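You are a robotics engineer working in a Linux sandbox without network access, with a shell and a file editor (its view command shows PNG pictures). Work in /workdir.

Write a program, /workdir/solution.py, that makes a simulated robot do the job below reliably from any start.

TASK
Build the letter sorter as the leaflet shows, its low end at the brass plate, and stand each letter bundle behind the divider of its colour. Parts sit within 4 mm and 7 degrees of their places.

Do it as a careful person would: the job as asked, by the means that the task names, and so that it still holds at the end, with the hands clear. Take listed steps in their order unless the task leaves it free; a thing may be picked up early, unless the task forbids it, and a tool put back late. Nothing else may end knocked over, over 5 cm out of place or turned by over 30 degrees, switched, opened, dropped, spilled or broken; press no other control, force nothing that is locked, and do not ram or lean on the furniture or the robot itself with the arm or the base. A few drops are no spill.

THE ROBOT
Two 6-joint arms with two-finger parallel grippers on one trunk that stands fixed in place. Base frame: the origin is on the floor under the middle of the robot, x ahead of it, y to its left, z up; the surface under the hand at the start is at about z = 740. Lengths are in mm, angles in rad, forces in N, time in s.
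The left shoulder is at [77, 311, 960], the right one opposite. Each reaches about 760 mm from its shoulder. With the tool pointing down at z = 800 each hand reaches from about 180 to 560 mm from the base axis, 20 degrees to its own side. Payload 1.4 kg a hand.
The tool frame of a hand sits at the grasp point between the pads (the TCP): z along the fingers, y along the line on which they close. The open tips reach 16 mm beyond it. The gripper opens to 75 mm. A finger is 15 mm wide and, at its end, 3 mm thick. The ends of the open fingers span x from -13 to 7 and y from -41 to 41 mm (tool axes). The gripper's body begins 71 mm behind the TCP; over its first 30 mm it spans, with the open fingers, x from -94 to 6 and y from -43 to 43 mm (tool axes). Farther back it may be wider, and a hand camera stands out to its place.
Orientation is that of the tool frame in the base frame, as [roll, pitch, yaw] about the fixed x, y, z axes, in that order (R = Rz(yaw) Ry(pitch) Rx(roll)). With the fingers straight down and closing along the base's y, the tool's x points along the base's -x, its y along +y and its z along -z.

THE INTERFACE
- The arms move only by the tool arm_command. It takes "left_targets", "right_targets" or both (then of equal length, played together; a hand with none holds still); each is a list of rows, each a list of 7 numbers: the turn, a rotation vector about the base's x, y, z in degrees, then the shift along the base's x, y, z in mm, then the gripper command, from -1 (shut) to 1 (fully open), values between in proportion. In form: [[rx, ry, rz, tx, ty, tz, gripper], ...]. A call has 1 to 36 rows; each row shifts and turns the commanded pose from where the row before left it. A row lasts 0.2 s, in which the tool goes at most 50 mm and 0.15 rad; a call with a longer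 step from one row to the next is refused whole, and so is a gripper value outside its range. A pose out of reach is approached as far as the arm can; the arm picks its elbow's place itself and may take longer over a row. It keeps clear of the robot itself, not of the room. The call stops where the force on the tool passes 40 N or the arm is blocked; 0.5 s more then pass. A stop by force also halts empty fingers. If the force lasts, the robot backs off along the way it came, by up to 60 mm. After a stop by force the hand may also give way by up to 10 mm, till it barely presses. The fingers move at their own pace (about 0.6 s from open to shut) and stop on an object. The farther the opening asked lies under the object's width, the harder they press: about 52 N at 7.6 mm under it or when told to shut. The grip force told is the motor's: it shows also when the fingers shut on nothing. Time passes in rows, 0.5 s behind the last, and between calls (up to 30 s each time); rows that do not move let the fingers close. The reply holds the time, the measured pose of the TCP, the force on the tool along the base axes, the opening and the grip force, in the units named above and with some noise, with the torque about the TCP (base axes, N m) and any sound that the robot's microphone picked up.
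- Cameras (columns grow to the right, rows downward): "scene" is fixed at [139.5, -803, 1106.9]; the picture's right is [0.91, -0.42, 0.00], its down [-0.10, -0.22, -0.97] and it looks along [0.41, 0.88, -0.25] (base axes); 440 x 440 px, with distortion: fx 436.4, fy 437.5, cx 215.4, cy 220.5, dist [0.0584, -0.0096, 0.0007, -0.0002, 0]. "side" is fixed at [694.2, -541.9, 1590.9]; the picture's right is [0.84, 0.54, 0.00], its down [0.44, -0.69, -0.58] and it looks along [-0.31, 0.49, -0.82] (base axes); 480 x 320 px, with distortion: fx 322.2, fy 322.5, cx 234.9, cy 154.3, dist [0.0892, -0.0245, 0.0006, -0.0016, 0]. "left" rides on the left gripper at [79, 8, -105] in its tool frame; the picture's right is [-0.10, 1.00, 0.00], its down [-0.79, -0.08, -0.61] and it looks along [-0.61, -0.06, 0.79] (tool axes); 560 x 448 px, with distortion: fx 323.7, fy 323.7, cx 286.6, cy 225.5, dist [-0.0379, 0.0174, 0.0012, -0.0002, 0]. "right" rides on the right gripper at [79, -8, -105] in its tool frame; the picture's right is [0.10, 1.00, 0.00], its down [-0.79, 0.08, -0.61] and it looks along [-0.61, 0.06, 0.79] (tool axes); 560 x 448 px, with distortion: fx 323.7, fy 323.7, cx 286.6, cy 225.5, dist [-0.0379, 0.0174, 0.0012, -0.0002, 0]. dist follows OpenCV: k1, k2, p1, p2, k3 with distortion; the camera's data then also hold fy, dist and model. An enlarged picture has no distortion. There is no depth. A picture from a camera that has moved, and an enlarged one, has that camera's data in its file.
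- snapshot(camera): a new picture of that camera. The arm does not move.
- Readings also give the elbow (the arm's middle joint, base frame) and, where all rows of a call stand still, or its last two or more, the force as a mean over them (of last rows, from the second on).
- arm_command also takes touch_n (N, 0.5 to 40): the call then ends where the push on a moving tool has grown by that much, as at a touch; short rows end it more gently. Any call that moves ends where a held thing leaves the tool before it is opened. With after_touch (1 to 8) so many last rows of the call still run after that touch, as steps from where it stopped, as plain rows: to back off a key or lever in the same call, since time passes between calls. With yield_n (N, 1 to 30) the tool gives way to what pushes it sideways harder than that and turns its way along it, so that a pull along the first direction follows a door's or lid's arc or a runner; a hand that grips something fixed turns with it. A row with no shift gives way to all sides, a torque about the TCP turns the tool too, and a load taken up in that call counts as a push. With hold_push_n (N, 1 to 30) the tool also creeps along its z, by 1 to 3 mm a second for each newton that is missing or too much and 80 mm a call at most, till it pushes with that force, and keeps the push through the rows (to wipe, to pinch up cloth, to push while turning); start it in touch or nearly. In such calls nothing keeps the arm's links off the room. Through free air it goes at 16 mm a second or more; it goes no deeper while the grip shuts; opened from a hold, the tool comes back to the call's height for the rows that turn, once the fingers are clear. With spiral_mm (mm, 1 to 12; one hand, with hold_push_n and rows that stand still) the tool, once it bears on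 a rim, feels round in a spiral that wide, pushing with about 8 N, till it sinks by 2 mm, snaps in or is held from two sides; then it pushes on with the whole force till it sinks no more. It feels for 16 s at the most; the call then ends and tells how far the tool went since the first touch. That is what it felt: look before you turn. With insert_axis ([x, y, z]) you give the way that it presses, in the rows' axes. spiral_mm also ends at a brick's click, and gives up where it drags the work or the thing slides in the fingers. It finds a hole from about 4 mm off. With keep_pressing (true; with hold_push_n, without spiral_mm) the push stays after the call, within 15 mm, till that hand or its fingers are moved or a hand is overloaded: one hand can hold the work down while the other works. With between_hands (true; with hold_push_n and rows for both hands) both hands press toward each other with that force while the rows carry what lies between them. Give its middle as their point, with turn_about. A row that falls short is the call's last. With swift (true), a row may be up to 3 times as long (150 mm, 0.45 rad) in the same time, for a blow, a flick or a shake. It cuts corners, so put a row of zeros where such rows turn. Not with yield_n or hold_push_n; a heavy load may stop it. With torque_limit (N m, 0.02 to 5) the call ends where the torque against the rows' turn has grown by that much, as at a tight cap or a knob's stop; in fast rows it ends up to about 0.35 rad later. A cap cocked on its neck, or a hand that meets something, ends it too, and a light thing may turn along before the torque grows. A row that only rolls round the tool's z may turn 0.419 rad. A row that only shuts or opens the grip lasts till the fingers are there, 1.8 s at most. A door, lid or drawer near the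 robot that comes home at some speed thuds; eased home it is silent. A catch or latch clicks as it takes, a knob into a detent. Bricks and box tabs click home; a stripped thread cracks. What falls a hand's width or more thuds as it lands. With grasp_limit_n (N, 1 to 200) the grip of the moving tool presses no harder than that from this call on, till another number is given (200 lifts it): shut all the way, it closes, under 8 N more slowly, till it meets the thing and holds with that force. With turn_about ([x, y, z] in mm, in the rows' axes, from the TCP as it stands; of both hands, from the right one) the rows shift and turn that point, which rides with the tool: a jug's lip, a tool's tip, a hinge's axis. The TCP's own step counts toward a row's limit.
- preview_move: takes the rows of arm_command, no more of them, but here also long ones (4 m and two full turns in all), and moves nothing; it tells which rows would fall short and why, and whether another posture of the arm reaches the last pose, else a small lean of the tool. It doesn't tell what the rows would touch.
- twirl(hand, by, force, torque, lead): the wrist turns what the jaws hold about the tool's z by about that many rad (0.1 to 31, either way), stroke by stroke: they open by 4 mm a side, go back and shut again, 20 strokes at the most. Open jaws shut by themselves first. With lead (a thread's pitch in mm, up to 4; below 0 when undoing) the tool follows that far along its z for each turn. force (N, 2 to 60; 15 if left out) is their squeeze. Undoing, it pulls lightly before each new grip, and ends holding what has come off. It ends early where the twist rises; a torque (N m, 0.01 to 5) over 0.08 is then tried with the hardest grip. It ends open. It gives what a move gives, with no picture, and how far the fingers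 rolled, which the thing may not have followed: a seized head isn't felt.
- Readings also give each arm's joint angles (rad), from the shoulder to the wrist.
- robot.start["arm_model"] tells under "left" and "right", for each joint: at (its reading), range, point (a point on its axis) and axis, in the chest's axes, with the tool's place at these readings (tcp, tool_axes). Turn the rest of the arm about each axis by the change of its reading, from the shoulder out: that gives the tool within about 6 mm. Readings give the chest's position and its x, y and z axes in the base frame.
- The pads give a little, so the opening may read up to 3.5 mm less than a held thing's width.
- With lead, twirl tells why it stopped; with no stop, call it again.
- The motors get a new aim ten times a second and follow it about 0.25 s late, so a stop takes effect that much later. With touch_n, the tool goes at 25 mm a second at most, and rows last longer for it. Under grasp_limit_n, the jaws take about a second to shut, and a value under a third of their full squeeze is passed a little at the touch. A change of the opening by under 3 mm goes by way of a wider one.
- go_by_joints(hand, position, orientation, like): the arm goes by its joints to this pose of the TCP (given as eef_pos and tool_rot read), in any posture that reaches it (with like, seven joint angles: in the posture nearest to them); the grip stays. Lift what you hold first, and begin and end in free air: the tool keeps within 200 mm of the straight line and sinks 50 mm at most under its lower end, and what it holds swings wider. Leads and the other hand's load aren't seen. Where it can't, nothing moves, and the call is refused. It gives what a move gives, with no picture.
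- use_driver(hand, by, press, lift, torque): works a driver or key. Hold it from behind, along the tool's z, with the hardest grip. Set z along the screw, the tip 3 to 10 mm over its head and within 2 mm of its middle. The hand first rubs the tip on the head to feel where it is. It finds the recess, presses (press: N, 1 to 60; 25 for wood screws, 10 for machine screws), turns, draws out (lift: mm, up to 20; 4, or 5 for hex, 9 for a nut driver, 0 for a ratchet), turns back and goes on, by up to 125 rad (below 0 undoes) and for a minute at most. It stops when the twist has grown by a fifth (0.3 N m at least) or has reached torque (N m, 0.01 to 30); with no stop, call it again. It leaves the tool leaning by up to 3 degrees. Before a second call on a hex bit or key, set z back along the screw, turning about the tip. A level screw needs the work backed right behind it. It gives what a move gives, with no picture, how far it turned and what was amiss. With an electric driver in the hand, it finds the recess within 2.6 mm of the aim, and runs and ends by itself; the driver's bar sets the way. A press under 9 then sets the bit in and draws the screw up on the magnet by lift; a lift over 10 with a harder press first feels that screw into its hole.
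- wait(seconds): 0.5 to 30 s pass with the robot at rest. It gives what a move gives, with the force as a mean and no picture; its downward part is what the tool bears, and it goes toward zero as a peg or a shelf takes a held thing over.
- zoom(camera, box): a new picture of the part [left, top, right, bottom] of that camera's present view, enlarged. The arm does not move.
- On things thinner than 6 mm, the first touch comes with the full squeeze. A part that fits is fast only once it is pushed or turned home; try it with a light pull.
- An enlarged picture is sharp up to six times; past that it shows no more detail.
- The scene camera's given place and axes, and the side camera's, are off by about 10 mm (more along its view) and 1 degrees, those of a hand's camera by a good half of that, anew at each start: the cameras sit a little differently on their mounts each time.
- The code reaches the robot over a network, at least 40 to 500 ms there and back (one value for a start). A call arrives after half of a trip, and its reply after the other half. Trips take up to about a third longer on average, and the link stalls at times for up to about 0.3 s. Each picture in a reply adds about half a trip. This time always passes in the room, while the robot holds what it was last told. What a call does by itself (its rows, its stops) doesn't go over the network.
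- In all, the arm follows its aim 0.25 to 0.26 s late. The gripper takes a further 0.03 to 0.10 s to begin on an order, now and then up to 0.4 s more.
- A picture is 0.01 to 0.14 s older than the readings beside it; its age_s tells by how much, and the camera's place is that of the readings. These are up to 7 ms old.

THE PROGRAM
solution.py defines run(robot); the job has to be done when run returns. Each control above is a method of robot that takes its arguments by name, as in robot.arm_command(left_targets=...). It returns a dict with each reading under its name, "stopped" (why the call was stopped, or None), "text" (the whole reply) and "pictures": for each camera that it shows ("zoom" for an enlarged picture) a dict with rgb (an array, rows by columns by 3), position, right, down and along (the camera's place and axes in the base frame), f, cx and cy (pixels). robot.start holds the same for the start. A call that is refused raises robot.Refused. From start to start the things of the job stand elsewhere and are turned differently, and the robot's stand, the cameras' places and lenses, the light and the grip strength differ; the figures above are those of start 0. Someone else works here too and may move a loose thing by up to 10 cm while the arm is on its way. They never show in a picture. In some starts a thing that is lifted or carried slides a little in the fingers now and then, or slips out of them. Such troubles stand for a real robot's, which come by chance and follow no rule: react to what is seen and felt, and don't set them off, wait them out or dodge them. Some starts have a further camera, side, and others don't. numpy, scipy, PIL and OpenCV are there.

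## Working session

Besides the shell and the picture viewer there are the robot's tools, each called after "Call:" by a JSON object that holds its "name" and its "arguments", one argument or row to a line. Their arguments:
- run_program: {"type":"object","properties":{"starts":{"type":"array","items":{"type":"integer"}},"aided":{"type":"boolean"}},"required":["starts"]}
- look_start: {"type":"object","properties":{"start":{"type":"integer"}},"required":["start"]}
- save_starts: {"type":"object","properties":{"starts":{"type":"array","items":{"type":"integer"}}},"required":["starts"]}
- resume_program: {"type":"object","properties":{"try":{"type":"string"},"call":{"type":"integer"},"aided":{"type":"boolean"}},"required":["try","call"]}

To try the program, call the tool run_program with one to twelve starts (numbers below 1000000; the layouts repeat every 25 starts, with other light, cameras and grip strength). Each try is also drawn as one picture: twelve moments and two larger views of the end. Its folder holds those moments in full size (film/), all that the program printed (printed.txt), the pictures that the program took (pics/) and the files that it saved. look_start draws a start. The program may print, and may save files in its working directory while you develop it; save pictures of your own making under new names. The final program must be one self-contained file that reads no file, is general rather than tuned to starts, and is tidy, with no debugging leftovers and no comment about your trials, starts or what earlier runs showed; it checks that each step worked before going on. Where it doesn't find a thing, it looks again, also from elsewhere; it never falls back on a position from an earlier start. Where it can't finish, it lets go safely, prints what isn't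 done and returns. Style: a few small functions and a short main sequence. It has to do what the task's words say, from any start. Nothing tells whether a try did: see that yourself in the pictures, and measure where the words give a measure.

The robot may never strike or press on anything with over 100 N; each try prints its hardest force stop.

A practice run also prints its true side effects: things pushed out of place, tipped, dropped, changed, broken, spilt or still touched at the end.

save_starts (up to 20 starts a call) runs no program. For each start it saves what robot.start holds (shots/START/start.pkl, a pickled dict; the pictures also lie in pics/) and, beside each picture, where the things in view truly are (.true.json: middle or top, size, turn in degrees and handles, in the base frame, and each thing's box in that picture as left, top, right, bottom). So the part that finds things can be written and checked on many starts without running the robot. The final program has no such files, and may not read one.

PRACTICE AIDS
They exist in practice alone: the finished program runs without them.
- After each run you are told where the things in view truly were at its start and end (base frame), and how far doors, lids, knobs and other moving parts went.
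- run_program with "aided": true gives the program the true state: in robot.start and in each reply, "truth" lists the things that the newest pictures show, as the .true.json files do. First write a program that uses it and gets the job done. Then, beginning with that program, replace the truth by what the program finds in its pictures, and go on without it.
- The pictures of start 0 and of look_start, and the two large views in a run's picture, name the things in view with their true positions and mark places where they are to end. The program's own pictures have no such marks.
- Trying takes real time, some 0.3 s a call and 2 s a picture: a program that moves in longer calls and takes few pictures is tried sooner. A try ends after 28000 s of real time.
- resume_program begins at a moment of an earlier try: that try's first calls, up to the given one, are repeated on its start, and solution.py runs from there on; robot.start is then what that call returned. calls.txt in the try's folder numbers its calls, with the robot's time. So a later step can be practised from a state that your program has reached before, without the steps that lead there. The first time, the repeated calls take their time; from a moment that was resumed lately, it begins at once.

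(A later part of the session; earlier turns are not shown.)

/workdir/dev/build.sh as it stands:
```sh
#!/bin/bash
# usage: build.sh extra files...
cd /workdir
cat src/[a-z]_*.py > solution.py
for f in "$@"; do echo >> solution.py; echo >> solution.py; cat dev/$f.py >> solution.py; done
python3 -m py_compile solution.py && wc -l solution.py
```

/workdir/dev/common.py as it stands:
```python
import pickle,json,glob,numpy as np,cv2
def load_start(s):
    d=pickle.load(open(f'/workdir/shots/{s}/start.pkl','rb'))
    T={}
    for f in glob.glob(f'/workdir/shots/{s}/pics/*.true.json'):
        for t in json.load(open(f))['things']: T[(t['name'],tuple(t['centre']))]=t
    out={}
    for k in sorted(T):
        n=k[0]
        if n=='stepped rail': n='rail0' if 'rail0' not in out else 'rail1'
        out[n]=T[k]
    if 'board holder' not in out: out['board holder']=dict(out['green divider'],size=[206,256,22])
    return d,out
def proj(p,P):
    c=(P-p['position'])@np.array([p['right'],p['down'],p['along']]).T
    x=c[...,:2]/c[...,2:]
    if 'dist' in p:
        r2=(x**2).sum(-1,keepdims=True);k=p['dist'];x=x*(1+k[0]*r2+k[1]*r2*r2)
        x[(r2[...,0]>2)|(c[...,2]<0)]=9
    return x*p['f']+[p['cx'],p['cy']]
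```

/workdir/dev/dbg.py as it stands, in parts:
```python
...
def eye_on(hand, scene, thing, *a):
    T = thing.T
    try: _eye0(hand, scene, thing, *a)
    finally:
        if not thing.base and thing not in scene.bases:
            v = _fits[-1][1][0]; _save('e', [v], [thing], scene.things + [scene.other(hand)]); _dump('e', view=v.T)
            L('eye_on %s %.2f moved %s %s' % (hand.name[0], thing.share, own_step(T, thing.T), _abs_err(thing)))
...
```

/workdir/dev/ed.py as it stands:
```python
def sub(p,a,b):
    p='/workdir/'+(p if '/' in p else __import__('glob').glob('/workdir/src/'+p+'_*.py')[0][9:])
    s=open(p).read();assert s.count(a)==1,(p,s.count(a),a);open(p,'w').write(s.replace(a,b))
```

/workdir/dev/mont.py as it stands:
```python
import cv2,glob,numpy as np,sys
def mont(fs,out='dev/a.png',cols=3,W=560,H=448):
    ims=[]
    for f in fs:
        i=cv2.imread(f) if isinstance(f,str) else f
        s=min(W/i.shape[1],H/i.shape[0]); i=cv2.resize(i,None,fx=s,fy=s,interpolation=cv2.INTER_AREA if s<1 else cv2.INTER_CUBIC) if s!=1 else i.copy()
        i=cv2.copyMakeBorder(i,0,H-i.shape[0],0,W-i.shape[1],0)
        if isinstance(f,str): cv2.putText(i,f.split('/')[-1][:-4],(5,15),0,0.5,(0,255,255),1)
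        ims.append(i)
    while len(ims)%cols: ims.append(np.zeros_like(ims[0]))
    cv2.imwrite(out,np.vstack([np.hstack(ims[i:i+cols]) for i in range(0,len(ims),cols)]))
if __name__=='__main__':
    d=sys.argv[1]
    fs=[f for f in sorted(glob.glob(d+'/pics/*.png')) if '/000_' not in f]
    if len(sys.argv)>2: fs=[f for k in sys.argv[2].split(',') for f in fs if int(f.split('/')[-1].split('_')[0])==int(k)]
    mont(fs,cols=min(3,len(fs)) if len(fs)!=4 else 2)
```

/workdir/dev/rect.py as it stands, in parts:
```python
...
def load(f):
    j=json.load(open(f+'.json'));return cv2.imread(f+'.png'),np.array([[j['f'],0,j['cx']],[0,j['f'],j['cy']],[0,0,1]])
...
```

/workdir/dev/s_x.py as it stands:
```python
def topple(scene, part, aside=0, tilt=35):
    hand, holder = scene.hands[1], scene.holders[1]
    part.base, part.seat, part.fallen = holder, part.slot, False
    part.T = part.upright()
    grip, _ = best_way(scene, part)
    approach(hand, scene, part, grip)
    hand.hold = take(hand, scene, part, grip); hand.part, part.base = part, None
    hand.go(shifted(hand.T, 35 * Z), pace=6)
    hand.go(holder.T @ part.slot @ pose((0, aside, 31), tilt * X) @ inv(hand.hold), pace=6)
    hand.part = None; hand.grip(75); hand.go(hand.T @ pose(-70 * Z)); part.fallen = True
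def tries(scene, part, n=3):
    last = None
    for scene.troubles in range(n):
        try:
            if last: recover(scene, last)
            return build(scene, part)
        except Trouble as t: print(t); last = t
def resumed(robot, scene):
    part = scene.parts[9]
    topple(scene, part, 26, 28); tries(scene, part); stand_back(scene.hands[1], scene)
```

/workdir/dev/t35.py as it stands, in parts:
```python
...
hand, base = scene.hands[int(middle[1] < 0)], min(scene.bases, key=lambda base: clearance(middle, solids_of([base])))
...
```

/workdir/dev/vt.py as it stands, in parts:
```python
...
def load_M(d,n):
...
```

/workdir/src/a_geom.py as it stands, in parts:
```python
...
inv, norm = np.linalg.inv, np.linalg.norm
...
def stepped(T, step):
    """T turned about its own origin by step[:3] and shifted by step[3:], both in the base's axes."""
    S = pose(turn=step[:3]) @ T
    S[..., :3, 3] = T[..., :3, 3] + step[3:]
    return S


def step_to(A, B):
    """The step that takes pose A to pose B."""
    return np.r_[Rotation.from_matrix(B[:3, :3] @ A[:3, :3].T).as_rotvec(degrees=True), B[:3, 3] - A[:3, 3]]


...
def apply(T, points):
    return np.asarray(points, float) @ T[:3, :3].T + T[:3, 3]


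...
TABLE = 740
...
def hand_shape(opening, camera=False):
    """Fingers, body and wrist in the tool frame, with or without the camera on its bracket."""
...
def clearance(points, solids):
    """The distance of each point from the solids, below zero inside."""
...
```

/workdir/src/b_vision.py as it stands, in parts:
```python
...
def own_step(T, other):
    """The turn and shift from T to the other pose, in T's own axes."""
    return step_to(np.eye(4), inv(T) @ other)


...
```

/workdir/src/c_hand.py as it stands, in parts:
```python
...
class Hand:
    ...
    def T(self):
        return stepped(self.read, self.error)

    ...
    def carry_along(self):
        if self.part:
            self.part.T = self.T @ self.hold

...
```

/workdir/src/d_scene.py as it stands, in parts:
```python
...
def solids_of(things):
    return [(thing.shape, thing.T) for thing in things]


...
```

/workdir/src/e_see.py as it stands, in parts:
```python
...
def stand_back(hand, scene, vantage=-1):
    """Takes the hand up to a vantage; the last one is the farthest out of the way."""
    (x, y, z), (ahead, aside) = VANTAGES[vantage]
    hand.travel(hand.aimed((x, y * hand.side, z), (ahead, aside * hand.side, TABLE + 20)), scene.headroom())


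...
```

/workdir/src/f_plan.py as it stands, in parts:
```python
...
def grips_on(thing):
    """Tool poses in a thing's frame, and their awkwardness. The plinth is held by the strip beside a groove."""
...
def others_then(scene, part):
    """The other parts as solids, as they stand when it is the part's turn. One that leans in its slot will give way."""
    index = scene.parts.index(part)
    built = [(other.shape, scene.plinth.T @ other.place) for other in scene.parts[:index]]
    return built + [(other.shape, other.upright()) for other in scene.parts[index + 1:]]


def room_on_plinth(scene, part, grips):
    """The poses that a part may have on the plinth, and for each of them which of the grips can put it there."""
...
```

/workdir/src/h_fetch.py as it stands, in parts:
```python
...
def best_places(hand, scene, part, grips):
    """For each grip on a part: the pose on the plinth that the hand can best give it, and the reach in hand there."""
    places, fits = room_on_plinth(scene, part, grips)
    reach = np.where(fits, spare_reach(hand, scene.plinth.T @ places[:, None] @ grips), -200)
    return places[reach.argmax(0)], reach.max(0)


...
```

```bash
cd /workdir/dev; cut -c1-210 ../runs/039_start135/log.txt | sed -n '/make_out None/,$p' | grep -v ' follow l 3' | head -90
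```

```text
341  666     make_out None mid [461.2 -282.3 800.1] y [8.4 -3.6 4.2] z [-3.8 1.6 9.1] true [453.0, -281.0, 800.0] tilt 25
341  666    best_fetch 42 right at [8 0 76] z [0 0 -10] y [0 10 0] slant 0.0 open 40 world at [446.2 -284.6 828.3] z [4 -2 -9] y [8 -4 4] [-2 -20 -5 -107]
342  677    take_loose
343  681     follow r 16 -> [475.6 -296.4 1002.2] lag [0.1 0.3 -0.5 -0.6 -0.1 -3.1] F [-2 0 0]
344  682     follow r 3 -> [475.6 -298.6 952.7] lag [-0.2 -0.2 0.1 -0.6 2 -0.2] F [0 1 0]
345  682     eye_on r 0.90 moved [0.4 -0.2 0.8 -0.8 -4.1 -6] mid [460.1 -280.8 792.8] y [8.4 -3.4 4.2] z [-3.9 1.7 9.1] true [453.0, -281.0, 800.0] tilt 25
346  685     follow r 9 -> [415.8 -267.5 999] lag [-0.3 -0.2 0.1 -1.2 0.7 0.4] F [1 0 0]
347  687     follow r 6 -> [411.9 -267.6 890.1] lag [0 -0.1 0 2.2 -1.7 3.3] F [0 -1 0]
347  687     take right green bundle x 7 lean 0
348  687      eye_on r 0.68 moved [0.3 0 0.4 0 -0.4 0] mid [459.6 -280.6 792.5] y [8.4 -3.4 4.3] z [-3.9 1.7 9] true [453.0, -281.0, 800.0] tilt 25
349  689      follow r 3 -> [428.9 -274.1 861.8] lag [0.4 0 0 2.6 -2.6 0.6] F [0 0 1]
350  689      eye_on r 0.61 moved [0.3 0 -0.2 0 0.6 0] mid [459.9 -280.7 792.7] y [8.4 -3.4 4.3] z [-4 1.7 9] true [453.0, -281.0, 800.0] tilt 25
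351  691      follow r 3 -> [446.8 -284.4 820.1] lag [0.5 0.1 0 1.3 -0.4 1.4] F [0 0 1]
352  692      grip r 0 -> 21.5
352  692     take width 21.5 off [0.5 0.1 -0.1 -0.2 1.5 1.6]
354  701    follow r 12 -> [445 -285.8 1037.8] lag [0.6 -0.6 -0.1 3.1 1 4.7] F [-1 0 -2]
355  701    eye_on r 0.45 moved [0.5 0 -0.3 0 0.9 0.1] mid [459.8 -283 1011.4] y [8.4 -3.4 4.3] z [-3.9 1.8 9] true [452.0, -283.0, 1017.0] tilt 22
355  701    check_hold [0.3 0 -0.2 -1.2 1.5 1.4]
355  701    hand_over
356  703     meeting at [-56 0 22.5] z [10 0 0] y [0 -10 0] giver [22 -51 20 -104] taker [-19 -62 -40 109]
357  708     follow r 14 -> [422.5 -47.5 1178.8] lag [1.1 -1 0.5 -1.2 0 9] F [-1 0 -2]
358  708     eye_on r 0.52 moved [-0.1 0 0.3 -0.1 -1.3 -0] mid [436.9 -24 1164.6] y [6.8 0.2 7.3] z [-6.1 -5.3 5.9] true [425.0, -23.0, 1170.0] tilt 53
358  708     check_hold [0.1 0 0 -1.2 0.7 1.3]
358  708     take_loose
359  714      follow l 20 -> [442 123.8 1265.4] lag [-0.1 0.2 -0.2 1.1 -1.9 -1.3] F [1 0 1]
360  714      eye_on l 0.88 moved [-1.9 -1.4 -0.9 6.5 -0.1 1.5] mid [439.1 -29.3 1164.6] y [7.1 0.2 7.1] z [-6 -5.1 6.2] true [425.0, -23.0, 1171.0] tilt 53
361  716      follow l 6 -> [403 97.4 1196.4] lag [0.3 0 0 -1.4 1.1 -0.2] F [1 0 0]
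361  716      take left green bundle x -56 lean -90
362  716       eye_on l 0.72 moved [-0.3 0 0.1 0 5 -0] mid [442.9 -29.2 1168.3] y [7.1 0.3 7] z [-6 -5.1 6.2] true [425.0, -23.0, 1171.0] tilt 53
364  718       eye_on l 0.64 moved [0.9 0 -0.1 0 1.1 0] mid [443.1 -29.2 1168.6] y [7 0.2 7.1] z [-6.1 -5.1 6.1] true [425.0, -23.0, 1171.0] tilt 53
366  721       grip l 0 -> 21.7
366  721      take width 21.7 off [-0.2 -0.1 -0.2 -0.1 0.2 0.8]
366  721     let_go
367  722      grip r 26.3 -> 26.2
368  724      follow r 3 -> [389 -76.8 1215.4] lag [-0.8 0.9 -0.2 0.3 0.8 -4.9] F [0 0 -0]
369  729     follow r 21 -> [337.6 -329.9 1060.4] lag [-1.2 -0.8 -0.4 3.9 -0.3 -5] F [1 0 0]
370  730    follow l 1 -> [436.3 29.9 1173.3] lag [0 -0.4 0.4 0.1 -0.6 0.5] F [1 -1 0]
371  730    eye_on l 0.43 moved [0.3 0 -0.7 0 -0.3 -0] mid [443 -29 1167.3] y [7.1 0.1 7.1] z [-6.1 -5.1 6.1] true [426.0, -23.0, 1171.0] tilt 53
371  730    check_hold [0.3 0 -0.7 -0.1 -1 -0.2]
371  730    hand_over
372  732     follow r 4 -> [342.4 -330.9 1060.6] lag [-0.1 0.1 0 -0.7 -0.2 -0.1] F [-1 0 0]
372  732     meeting at [56 0 76] z [0 0 -10] y [0 -10 -0] giver [-10 -42 -49 98] taker [36 -47 13 57]
373  735     follow l 6 -> [419.7 82.4 1129.3] lag [-1.1 -0.2 -0.5 -1 -1.2 3.8] F [0 -1 0]
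374  735     eye_on l 0.41 moved [-0.1 0 -0.5 0 0.7 0] mid [423.8 23.9 1115.9] y [8.1 -0.9 5.8] z [-5.2 -5.6 6.4] true [408.0, 30.0, 1123.0] tilt 51
374  735     check_hold [0.3 0.1 -1.2 0.7 -0.8 -0.2]
374  735     take_loose
375  742      follow r 15 -> [437 -102.3 1219.4] lag [0.1 0 0.2 -2.1 -0.8 -1.4] F [-2 0 -1]
376  742      eye_on r 0.88 moved [0.1 -0.9 2.7 1.8 -2.5 -3.7] mid [424 25.4 1111.5] y [7.9 -0.5 6.1] z [-5.3 -5.5 6.5] true [408.0, 30.0, 1123.0] tilt 51
377  744      follow r 6 -> [382.3 -82.5 1158.8] lag [0 0.1 -0.4 0.3 -0.8 -1.8] F [1 0 2]
377  744      take right green bundle x 56 lean 0
378  744       eye_on r 0.77 moved [0.1 0 -0.2 -0.1 0.5 0.1] mid [424.3 25.4 1111.9] y [7.9 -0.6 6.1] z [-5.3 -5.5 6.4] true [407.0, 30.0, 1123.0] tilt 51
379  746       follow r 3 -> [403 -62.7 1132] lag [-0.3 0.2 -0.3 0 0.5 0.9] F [-1 -1 1]
380  746       eye_on r 0.54 moved [0.1 0 -0.1 0 -0.8 0] mid [423.6 25.5 1111.4] y [7.9 -0.6 6.1] z [-5.3 -5.5 6.4] true [407.0, 30.0, 1123.0] tilt 51
381  748       follow r 3 -> [423.1 -38.2 1104.8] lag [0.1 0 -0.3 1.2 -0.5 1.1] F [-1 -1 -0]
382  750       grip r 0 -> 20.9
382  750      take width 20.9 off [0.1 0.3 0.3 0.1 0.3 0.7]
382  750     let_go
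383  751      grip l 26.7 -> 26.3
385  757     follow l 19 -> [345.5 329.9 1062.2] lag [0.5 -1.1 0.1 1.4 0.8 -3.8] F [-2 1 -1]
386  758    follow r 1 -> [423.4 -38.4 1103.5] lag [0.3 -0.3 -0.1 0.9 -0.3 2.4] F [-2 -1 0]
387  758    eye_on r 0.35 moved [-0.2 0 0.2 0 -1.2 0] mid [422.8 25.4 1108.8] y [8 -0.5 6] z [-5.3 -5.5 6.5] true [407.0, 30.0, 1122.0] tilt 51
387  758    check_hold [-0.1 0.2 0.1 0.8 -0.5 0.1]
387  758    hand_over
388  760     meeting at [-56 0 22.5] z [10 0 0] y [0 -10 0] giver [24 -52 30 69] taker [-23 -53 -28 110]
389  764     follow r 6 -> [429.9 -86.3 1148.8] lag [0.7 -0.6 0.4 1.2 2.5 3.5] F [0 0 -1]
390  764     eye_on r 0.31 moved [0 0 -0.5 0 -0.7 0] mid [420.5 -24.9 1159.8] y [7.5 -0.2 6.6] z [-5 -6.8 5.4] true [404.0, -23.0, 1172.0] tilt 58
390  764     !! check_hold the green bundle is not where it should be
390  764     !! hand_over the green bundle is not where it should be
390  764    !! retrieve the green bundle is not where it should be
390  764   !! build the green bundle is not where it should be
390  764  recover
390  764  build green bundle
390  764   retrieve
391  765    follow r 1 -> [429.9 -86.3 1148.8] lag [0 0 0 0 0 0] F [1 0 -1]
392  765    eye_on r 0.33 moved [0 0 -0.5 0 -0.6 0] mid [420.6 -24.9 1159.8] y [7.5 -0.2 6.6] z [-5 -6.8 5.4] true [404.0, -23.0, 1172.0] tilt 58
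392  765    !! check_hold the green bundle is not where it should be
392  765    !! retrieve the green bundle is not where it should be
392  765   !! build the green bundle is not where it should be
392  765  recover
392  765  build green bundle
392  765   retrieve
393  766    follow r 1 -> [429.9 -86.3 1148.9] lag [0 0 0 0 0 -0.1] F [-1 1 -0]
394  766    eye_on r 0.33 moved [0 0 -0.6 0 -0.5 0] mid [420.7 -24.9 1160] y [7.5 -0.3 6.6] z [-5 -6.8 5.4] true [404.0, -23.0, 1172.0] tilt 58
394  766    !! check_hold the green bundle is not where it should be
394  766    !! retrieve the green bundle is not where it should be
394  766   !! build the green bundle is not where it should be
395  773  follow r 16 -> [334.3 -329.5 1062.5] lag [0.8 0.1 -0.2 1.2 -2 -2.6] F [-2 -1 -4]
```

```bash
cd /workdir/dev; cat > t36.py <<'E'
from vt import *
d='/workdir/runs/039_start135'
sc,views,S,part=load_M(d,341)
for n in (355,387):
    S=pickle.load(open(d+'/st_%d_e.pkl'%n,'rb'));H=S['hands']['right'];hand=sc.hands[1]
    for grip in (inv(S['T'][part.name])@H['T'],inv(H['hold'])):
        print(n,grip[:3,3],grip[:3,1],room_on_plinth(sc,part,grip[None])[1].T,best_places(hand,sc,part,grip[None])[1])
        solids = others_then(sc, part) + solids_of([sc.plinth])
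        points = np.concatenate([apply(T, shape.samples[::2, :3]) for shape, T in solids])
        print('  gaps',[clearance(points,[(hand_shape(26,True),sc.plinth.T@pl@grip)]).min().round(1) for pl in room_on_plinth(sc,part,grip[None])[0]])
for part in sc.parts:
    solids = others_then(sc, part)[:sc.parts.index(part)] + solids_of([sc.plinth])
    points = np.concatenate([apply(T, shape.samples[::2, :3]) for shape, T in solids]);points=points[points[:,2]>TABLE+30]
    G=grips_on(part)[0]
    if len(points): print(part.name,np.percentile([clearance(points,[(hand_shape(part.release,True),sc.plinth.T@part.place@g)]).min() for g in G],(0,25,50,75,100)))
E
python3 t36.py
```

```text
355 [ 9.23 -1.11 74.58] [-0.    1.   -0.01] [[ True False]] [-200.]
  gaps [1.8, 0.2]
355 [ 8.73  0.   74.24] [-0.  1. -0.] [[ True  True]] [19.92]
  gaps [1.2, 1.2]
387 [54.91  0.24 76.11] [-0. -1. -0.] [[False  True]] [-200.]
  gaps [1.1, 1.6]
387 [55.98 -0.   76.07] [ 0. -1. -0.] [[ True  True]] [20.]
  gaps [1.4, 1.4]
second rail [47.   47.02 49.48 52.6  60.4 ]
black divider [13.   16.92 19.62 25.02 41.86]
blue divider [-12.    -8.     1.63   5.     6.81]
red divider [-12.    -8.     1.63   5.     6.81]
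green divider [-3.48  3.85  7.68 14.57 28.  ]
yellow divider [-12.    -8.     1.63   5.     6.81]
red bundle [-5.19 -0.    0.48  1.4   1.4 ]
blue bundle [-11.27  -0.     0.48   1.4    1.4 ]
green bundle [-5.19 -0.    0.48  1.4   1.4 ]
yellow bundle [-21.    -7.31  -2.16   0.     1.4 ]
```

```bash
cd /workdir/dev; cat > e36.py <<'E'
from ed import sub
sub('h','''    swing = abs(hand.hold[1, :3])
    eye_on(hand, scene, part, (*(2 + 10 * swing), 6, 6, 6))
    hand.hold = inv(hand.T) @ part.T
''','''    with suppress(Missing):  # edge on, it may show too little of itself
        eye_on(hand, scene, part, (*(2 + 10 * abs(hand.hold[1, :3])), 6, 6, 6))
        hand.hold = stepped(hand.hold, step_to(hand.hold, inv(hand.T) @ part.T) * BETWEEN_PADS)
    hand.carry_along()
''')
sub('g','own_step(thing.T @ grip, hand.T) * (0, 1, 0, 1, 0, 1)','own_step(thing.T @ grip, hand.T) * BETWEEN_PADS')
sub('c','''HAND_CORNERS = ''','''BETWEEN_PADS = np.array([0, 1, 0, 1, 0, 1])  # the part of a step, in the tool's axes, that closing does not undo
HAND_CORNERS = ''')
E
python3 e36.py; cd ..; python3 - <<'E'
p='dev/s_x.py';s=open(p).read()
s=s.replace('''    topple(scene, part, 26, 28); tries(scene, part); stand_back(scene.hands[1], scene)''','''    topple(scene, part, 26, 28); tries(scene, part); stand_back(scene.hands[1], scene)
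    part = scene.parts[10]
    topple(scene, part, 24, -32); tries(scene, part, 4); stand_back(scene.hands[1], scene)''')
open(p,'w').write(s)
E
python3 dev/mkres.py runs/030_start135 321 dev/s_x.py
```

```text
1886 solution.py
runs/030_start135/st_321_m.pkl
```

Call:
{"name": "resume_program", "arguments": {
  "try": "030_start135",
  "call": 321,
  "aided": true
}}

```text
start 135: the program ran to its end; ended at 1121 s after 230 calls; force stops 0; side effects: none; picture: runs/040_start135/film.png
truly, at the start (base frame, mm): sorter plinth middle [451.0, 5.0, 752.0], turned -113.0 degrees; stepped rail middle [488.0, 264.0, 797.0], turned -106.0 degrees; stepped rail middle [524.0, 254.0, 797.0], turned -106.0 degrees; green divider middle [417.0, 285.0, 794.0], turned -106.0 degrees; yellow divider middle [311.0, 315.0, 794.0], turned -106.0 degrees; red divider middle [453.0, 275.0, 794.0], turned -106.0 degrees; blue divider middle [346.0, 305.0, 794.0], turned -106.0 degrees; black divider middle [382.0, 295.0, 794.0], turned -106.0 degrees; green letter bundle middle [467.0, -289.0, 793.0], turned -111.0 degrees; yellow letter bundle middle [359.0, -248.0, 793.0], turned -111.0 degrees; red letter bundle middle [522.0, -309.0, 793.0], turned -111.0 degrees; blue letter bundle middle [413.0, -269.0, 793.0], turned -111.0 degrees; board holder middle [417.0, 285.0, 751.0], turned -106.0 degrees; letter holder middle [440.0, -279.0, 753.0], turned -111.0 degrees
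truly, at the end (base frame, mm): sorter plinth middle [365.0, -13.0, 752.0], turned -105.0 degrees; stepped rail middle [352.0, -62.0, 799.0], turned -15.0 degrees; stepped rail middle [378.0, 35.0, 799.0], turned -15.0 degrees; green divider middle [288.0, 7.0, 812.0], turned -105.0 degrees; yellow divider middle [326.0, -3.0, 826.0], turned -105.0 degrees; red divider middle [365.0, -13.0, 840.0], turned -105.0 degrees; blue divider middle [403.0, -23.0, 854.0], turned -105.0 degrees; black divider middle [442.0, -33.0, 868.0], turned -105.0 degrees; green letter bundle middle [306.0, 1.0, 851.0], turned 75.0 degrees; yellow letter bundle middle [346.0, -10.0, 865.0], turned -105.0 degrees; red letter bundle middle [382.0, -19.0, 879.0], turned -105.0 degrees; blue letter bundle middle [424.0, -30.0, 893.0], turned -106.0 degrees; board holder middle [417.0, 285.0, 751.0], turned -106.0 degrees; letter holder middle [440.0, -279.0, 753.0], turned -111.0 degrees; sorter leaflet middle [788.0, -16.0, 873.0], turned -109.0 degrees
the letter holder is not where it was
the letter holder is not where it was
the letter holder is not where it was
calls 551 t 1121.1 cpu 103
```

```bash
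cd /workdir/dev; cut -c1-190 ../runs/040_start135/log.txt | sed -n '/build yellow/,$p' | grep -v -e ' follow l' -e ' watch' -e 'sight l plinth' -e ' grip ' | head -150
```

```text
393  768  build yellow bundle
393  768   retrieve
393  768    locate
395  776     follow r 16 -> [393.6 -267.8 987] lag [0.2 0.1 -0.1 -0.5 0 0.4] F [0 1 0]
396  776     sight r plinth 0.84 (8 7 8 0 9 8 6 6 9 5 7) e [-1.4 -3.1 -2 -0.9 5.5 1.2] err [-0.3 4.8] -0.3
397  776     sight r letter 0.78 (7) e [-1.4 -3.6 -2 0 5.4 1.7] err [1.4 4.2] 0.0
398  782     follow r 24 -> [367.4 -165.4 988] lag [0 -0.2 -0.1 0.6 1 -1.5] F [0 0 1]
400  786     follow r 13 -> [252 -235 983.6] lag [0.1 0 0.3 -0.2 0.4 0.3] F [0 1 0]
401  786     make_out 3
401  786     make_out None mid [422.5 -276.8 776.3] y [0 0 -10] z [9.1 -4 -0] true [421.0, -281.0, 777.0] tilt 90
401  786    best_fetch -inf left at [-52 0 14] z [-3 0 9] y [0 10 0] slant 0.0 open 40 world at [415.1 -216.7 776.5] z [10 -1 -0] y [0 0 -10] [-69 -89 67 91]
401  786    push_to_rim
403  803     follow r 18 -> [363.8 -255 984.3] lag [0.2 -0.3 -0.1 0.7 0.4 -0] F [0 0 1]
404  808     follow r 10 -> [366.7 -254.5 819] lag [0.1 0 0.1 -2.1 -0.1 -0.7] F [0 -1 1]
405  808     sight r letter 0.72 (7) e [0 -3.6 -2 0 8 1.9] err [-0.5 7.1] -0.1
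406  809     follow r 2 -> [364.2 -251.4 819] lag [-0.5 -0.1 0 -2.9 -0.8 -1.4] F [0 0 1]
407  809     sight r letter 0.65 (6) e [-1.7 -3.5 -2 -0.2 4.9 2.3] err [-0.6 3] -0.3
408  812     follow r 2 -> [360.5 -255.4 788.5] lag [0 0.2 -0.2 -0.6 -1.3 -1] F [0 0 -0]
409  812     sight r letter 0.81 (8) e [-1.7 -3.4 -2 -0.4 4.8 2.7] err [-1.3 2] -0.5
410  814     follow r 2 -> [380.8 -266.2 790.2] lag [-0.2 -0.4 0 2.1 0.1 -2.3] F [-2 1 0]
411  814     sight r letter 0.69 (7) e [-1.7 -3.6 -2 0 4.9 1.3] err [0.3 1.7] -0.5
412  817     follow r 2 -> [405 -272.8 787.1] lag [-0.2 -0.5 0.3 1.8 -1.5 -0.7] F [0 0 1]
413  817     lost 0.51 err [0.3 1.7] -0.5
413  817     !! sight the letter holder is not where it was
413  817     !! push_to_rim the letter holder is not where it was
413  817    !! retrieve the letter holder is not where it was
413  817   !! build the letter holder is not where it was
413  817  recover
414  823   follow r 24 -> [343.4 -332.3 1060.9] lag [0.2 0 -0.1 -0.2 -0.7 -0.9] F [1 2 -0]
416  827   follow r 10 -> [264.6 -174.6 1046] lag [-0.2 0.1 -0.3 0.1 -0.3 -2.3] F [0 0 1]
417  827   search letter holder True [449 -281] -109 err [9 -2] 2.2 shares 0.67 0.60 0.14 0.17 0.13 0.10
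417  827  build yellow bundle
417  827   retrieve
417  827    locate
419  833     follow r 11 -> [418.1 -277.4 989.1] lag [0.2 -0.2 0.3 0 0.5 0.5] F [0 0 0]
420  833     lost 0.00 err [-0.3 4.8] -0.3
420  833     !! sight the plinth is not where it was
421  833     sight r letter 0.64 (6) e [-2.5 -2.6 0.1 3.5 -4.3 0.3] err [3.5 -2.7] 1.9
422  838     follow r 22 -> [407.2 -335.6 984] lag [0.3 -0.2 0 0.4 -0.7 0.7] F [1 0 0]
424  842     follow r 14 -> [289.4 -306.9 983.9] lag [-0.1 0.3 -0.2 0 0.3 0.7] F [2 0 1]
425  842     make_out 3
425  842     make_out None mid [455.6 -295.7 777] y [0 -0.1 -10] z [9.3 -3.6 0] true [451.0, -293.0, 777.0] tilt 90
425  842    best_fetch -inf left at [-52 0 14] z [-3 0 9] y [0 10 0] slant 0.0 open 40 world at [445.2 -236 776.1] z [10 0 -0] y [0 0 -10] [-66 -90 65 91]
425  842    push_to_rim
427  859     follow r 12 -> [396.8 -275.2 986.2] lag [0 0 0.4 -0.1 -0.3 -1.4] F [-1 0 -1]
428  863     follow r 10 -> [398.4 -276.1 816.9] lag [0 0.1 -0.3 -1.4 0.7 2] F [2 0 0]
429  863     sight r letter 0.61 (6) e [-1.4 -2.9 0 4 -2.5 3.5] err [3.1 -2] 1.6
430  864     follow r 2 -> [396.6 -274.7 819.9] lag [-0.2 0.2 -0.3 -1.1 0.2 1.6] F [0 0 -0]
431  864     sight r letter 0.70 (7) e [-1.2 -3.7 0 5.5 -2 2] err [6.1 -0.7] 2.1
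432  866     follow r 2 -> [399.1 -273.9 789.7] lag [0.1 -0.1 -0.3 0 0.2 1] F [-1 1 0]
433  866     sight r letter 0.69 (7) e [-1.3 -3.5 0 5.1 -2.3 2.2] err [4.8 -0.8] 1.9
434  869     follow r 2 -> [420.5 -283.5 790.4] lag [0.1 -0.6 -0.1 1.9 1.3 0.3] F [-2 0 1]
435  869     sight r letter 0.65 (6) e [-1.6 -3.3 0 4.7 -2.7 2.6] err [4.6 -3.7] 1.5
436  872     follow r 2 -> [442.6 -292 789.5] lag [0 -0.5 -0.1 2.9 0.9 0.9] F [-1 1 0]
437  872     lost 0.42 err [4.6 -3.7] 1.5
437  872     !! sight the letter holder is not where it was
437  872     !! push_to_rim the letter holder is not where it was
437  872    !! retrieve the letter holder is not where it was
437  872   !! build the letter holder is not where it was
437  872  recover
438  878   follow r 24 -> [344 -333.2 1060.2] lag [0.2 0.1 -0.3 0.1 2.3 1.2] F [-1 1 -1]
440  882   follow r 10 -> [266.5 -174.1 1044.3] lag [-0.3 0 0.3 -1.8 -0.8 -0.6] F [-1 -1 -1]
441  882   search letter holder True [446.9 -274.4] -109 err [6.9 4.6] 2.1 shares 0.34 0.48 0.43 0.12 0.42 0.18
441  882  build yellow bundle
441  882   retrieve
441  882    locate
443  889     follow r 17 -> [442.8 -320.3 988] lag [0.3 0.2 0 1.1 -0.3 -1] F [-1 0 0]
444  889     sight r plinth 0.70 (6 6 8 6 0 0 7 7 0 0 5) e [-1.4 -2.8 0.1 4 -2.6 1.9] err [-4.1 -5.6] 1.5
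445  889     sight r letter 0.70 (7) e [-1.4 -3.2 0 4.7 -2.7 4] err [4.9 -2.5] 1.9
446  896     follow r 27 -> [438.1 -236.8 984.8] lag [-0.2 0.1 -0.3 -1.2 -1.4 1.7] F [0 0 0]
448  900     follow r 14 -> [325.3 -271 985.2] lag [0.4 0.1 0.5 2.2 1.6 -1.1] F [1 0 0]
449  900     make_out 3
449  900     make_out None mid [489.3 -307.3 776.6] y [0 -0.1 10] z [9.4 -3.3 -0] true [484.0, -306.0, 777.0] tilt 90
449  900    best_fetch -inf left at [-52 0 14] z [-3 0 9] y [0 10 0] slant 0.0 open 40 world at [442.7 -346 776.4] z [8 -6 -0] y [0 0 10] [-68 -90 29 -90]
449  900    push_to_rim
451  916     follow r 16 -> [430.2 -285.7 985.7] lag [0 -0.4 -0.3 -0.6 -1.3 0.6] F [2 1 1]
452  920     follow r 10 -> [429.4 -286.4 819.2] lag [0 0.1 -0.1 1.3 -0.7 -0.6] F [-2 0 1]
453  920     sight r letter 0.66 (6) e [-1.5 -3.4 0 5.1 -2.8 2.6] err [5.3 -2.4] 1.9
454  922     follow r 2 -> [433.2 -288.4 820.1] lag [-0.1 0.1 0.2 -0.5 0.1 -1.6] F [0 0 2]
455  922     sight r letter 0.68 (7) e [-1.6 -3.6 0 5.4 -3 2.6] err [5.7 -4.4] 1.6
456  924     follow r 2 -> [431.9 -288.8 789.4] lag [0 0.2 0.2 -0.7 -0.4 -1.9] F [-2 0 0]
457  924     sight r letter 0.70 (7) e [-1 -2.5 0 3.5 -1.9 -0.1] err [3.4 -2.9] 1.8
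458  927     follow r 2 -> [450.8 -296.3 787.1] lag [-0.1 -0.4 0.5 2 -0.3 -1.5] F [-2 1 0]
459  927     sight r letter 0.66 (6) e [-0.6 -2.5 0 3.4 -1.2 -0.8] err [4.2 -2.3] 2.1
460  929     follow r 2 -> [473.9 -302.8 787] lag [0 -0.5 0.4 2.6 -0.6 -0.5] F [-2 0 1]
461  929     lost 0.50 err [4.2 -2.3] 2.1
461  929     !! sight the letter holder is not where it was
461  929     !! push_to_rim the letter holder is not where it was
461  929    !! retrieve the letter holder is not where it was
461  929   !! build the letter holder is not where it was
461  929  recover
462  935   follow r 24 -> [343.3 -332.6 1060.3] lag [-0.1 0.2 0 0.6 0.2 0] F [2 0 1]
464  940   follow r 9 -> [263.3 -172.9 1043.9] lag [-0.1 0 -0.2 1.4 -2 -0.2] F [-1 -1 -2]
465  940   search letter holder True [446.8 -277.1] -109 err [6.8 1.9] 2.2 shares 0.40 0.46 0.39 0.15 0.14 0.10
465  940  build yellow bundle
465  940   retrieve
465  940    locate
467  947     follow r 12 -> [455 -282.1 986.8] lag [0.3 -0.2 -0.2 -2.4 1.2 0] F [0 0 -0]
468  947     lost 0.00 err [-4.1 -5.6] 1.5
468  947     !! sight the plinth is not where it was
469  947     sight r letter 0.58 (6) e [-1.5 -3 0 4.3 -2.5 1.4] err [4 -0.1] 1.7
470  952     follow r 20 -> [416.4 -349.3 984.2] lag [0.1 -0.2 0.3 0.4 0.3 0.1] F [-2 1 -1]
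472  956     follow r 17 -> [291.3 -246.2 986.7] lag [-0.1 0.1 -0.3 -1.1 -0.9 -0.3] F [0 0 -0]
473  956     make_out 3
473  956     make_out None mid [520.3 -318.6 776.4] y [0 0.1 -10] z [9.2 -3.9 -0] true [515.0, -320.0, 777.0] tilt 90
473  956    best_fetch -inf left at [-52 0 14] z [-3 0 9] y [0 10 0] slant 0.0 open 40 world at [512 -258.6 776.9] z [10 -1 0] y [0 0 -10] [-60 -90 57 89]
473  956    push_to_rim
475  973     follow r 19 -> [457.5 -300.2 988.2] lag [0.1 -0.1 0.3 2.3 2.2 1.2] F [0 -1 -0]
476  978     follow r 10 -> [463.7 -296.7 820.2] lag [-0.1 0.5 0.3 -1.9 -1.4 -1.8] F [0 0 1]
477  978     sight r letter 0.64 (6) e [-1.7 -3.1 0.1 4.5 -3 2.9] err [3.7 -5.2] 1.4
478  979     follow r 2 -> [462.7 -303 819.7] lag [0.1 0.2 0.3 -2.8 -2.4 -2.7] F [0 0 1]
479  979     sight r letter 0.70 (7) e [-1.3 -3.1 0 4.5 -2.1 1.7] err [4.3 -3.1] 1.8
480  981     follow r 2 -> [461.6 -301 788.4] lag [0 0.1 0.1 -2.1 -3.2 -2.4] F [0 0 -1]
481  981     sight r letter 0.69 (7) e [-0.9 -3.2 0 4.7 -1.6 0.8] err [4.9 -1] 2.1
482  984     follow r 2 -> [482.4 -308.2 788.2] lag [0 -0.5 0.4 1.2 -2.7 -2.3] F [-1 0 2]
483  984     sight r letter 0.62 (6) e [-1.5 -3.1 0 4.5 -2.5 1.8] err [4.7 -4.6] 1.9
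484  986     follow r 1 -> [490.9 -312.6 789.1] lag [-0.1 -0.3 0.2 1.3 -3 -2.6] F [-1 0 1]
485  986     sight r letter 0.66 (6) e [-0.6 -3 0 4.4 -1 0.1] err [4.1 -2.9] 1.6
486  987     follow r 1 -> [491.8 -312.2 787.4] lag [-0.1 -0.3 0.1 1.5 -3 -1.5] F [-2 0 -0]
487  987     sight r letter 0.66 (6) e [-0.7 -3.1 0 4.5 -1 0.2] err [3.8 -3] 1.6
488  988     follow r 1 -> [492 -310.6 787.7] lag [0 -0.2 0 -0.7 -1.1 -0.6] F [0 -1 0]
489  991     follow r 4 -> [488.8 -308.8 847.4] lag [0 0.1 0 -2.2 -1.3 -0.3] F [2 -1 0]
489  991    locate
491  996     follow r 14 -> [449.6 -363.8 985.1] lag [0.3 0.2 -0.1 -1.7 -3.5 -1.3] F [-1 1 -0]
492  996     sight r plinth 0.88 (9 8 8 8 8 3 0 0 5 8 0) e [-1.7 -2.4 0.1 3.4 -2.7 0.5] err [-6.6 -3.4] 1.8
493  996     sight r letter 0.86 (8) e [-2 -2.8 0.1 4.1 -3.2 2.9] err [4.2 -1.6] 2.3
494 1001     follow r 18 -> [415 -254.4 984.5] lag [-0.1 0.1 -0.1 -0.1 2.2 0.1] F [1 0 0]
496 1005     follow r 13 -> [299.3 -326.7 986.9] lag [0 -0.1 0.1 -0.9 -0.4 0.9] F [1 0 0]
497 1005     make_out 3
497 1005     make_out None mid [538.8 -325 776.5] y [0 -0.1 -10] z [9.4 -3.4 0] true [533.0, -327.0, 777.0] tilt 90
497 1005    best_fetch -7 right at [68 0 71.6] z [-9 0 3] y [0 -10 -0] slant -0.4 open 40 world at [540.6 -397.6 779.6] z [6 7 -4] y [2 3 9] [-30 -20 66 -25]
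498 1015    take_loose
499 1020     follow r 16 -> [459.3 -492.9 1009] lag [0.1 0.3 0.2 1.2 2.1 0.2] F [0 2 -0]
500 1023     follow r 11 -> [462.4 -489.6 804.1] lag [-0.4 0.2 0.3 -0.8 -2 -0.6] F [-1 2 1]
501 1023     eye_on r 0.85 moved [3.2 2.5 1.8 -2.2 -12.8 9] mid [547.2 -327.9 791.8] y [0.6 0 -10] z [9.2 -3.9 0.6] true [533.0, -327.0, 777.0] tilt 90
502 1027     follow r 18 -> [493.3 -457 1010.5] lag [-0.1 -0.4 -0.1 -0.4 -0.2 0.3] F [1 -1 -0]
503 1030     follow r 10 -> [494 -453.8 821.7] lag [-0.1 0.1 0.2 -0.4 -1.2 -0.9] F [-1 1 0]
503 1030     take right yellow bundle x 67 lean 69
504 1030      eye_on r 0.90 moved [0 -1.4 -0.6 3.5 5.2 -3.6] mid [543.2 -328.6 786.4] y [0.6 -0.1 -10] z [9.3 -3.6 0.6] true [533.0, -327.0, 777.0] tilt 90
505 1032      follow r 3 -> [504.8 -439.6 808.8] lag [-0.4 0.1 0.2 0.9 -1.9 -0.9] F [-1 1 1]
506 1032      eye_on r 0.87 moved [-0.1 -0.1 0 1.6 0.6 -1.4] mid [541.4 -329.5 785.5] y [0.6 -0.1 -10] z [9.3 -3.6 0.6] true [533.0, -327.0, 777.0] tilt 90
507 1035      follow r 3 -> [541.4 -402.1 790] lag [-0.4 0.3 0.2 1.6 -2 -1.8] F [0 1 -0]
508 1036     take width 23.9 off [-1.7 0.5 0.5 1 7.6 -1.8]
510 1045    follow r 12 -> [543.2 -404.7 1013.3] lag [0.7 0.2 0.1 -0.2 0.6 1.5] F [0 0 -1]
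511 1045    eye_on r 0.39 moved [0.5 0 -0.7 0 -0.8 -0] mid [542.2 -334.7 991.2] y [-1.9 -3.2 -9.3] z [9.2 -3.8 -0.6] true [539.0, -324.0, 983.0] tilt 96
511 1045    check_hold [-7.6 -0.2 -20.6 1.9 12.6 -0.4]
511 1045    hand_over
512 1046     meeting at [-40 0 76] z [0 0 -10] y [0 10 0] giver [39 -56 43 50] taker [-12 -42 -38 -66]
513 1053     follow r 23 -> [390.3 71.9 1123.5] lag [0.5 -1.2 0 2.6 0.7 0.8] F [-3 -2 -3]
514 1053     eye_on r 0.30 moved [0.3 0 0.1 0 -0.7 -0] mid [413 99.5 1059.4] y [9.1 1.4 3.9] z [-3.7 7.2 5.9] true [400.0, 117.0, 1058.0] tilt 51
```

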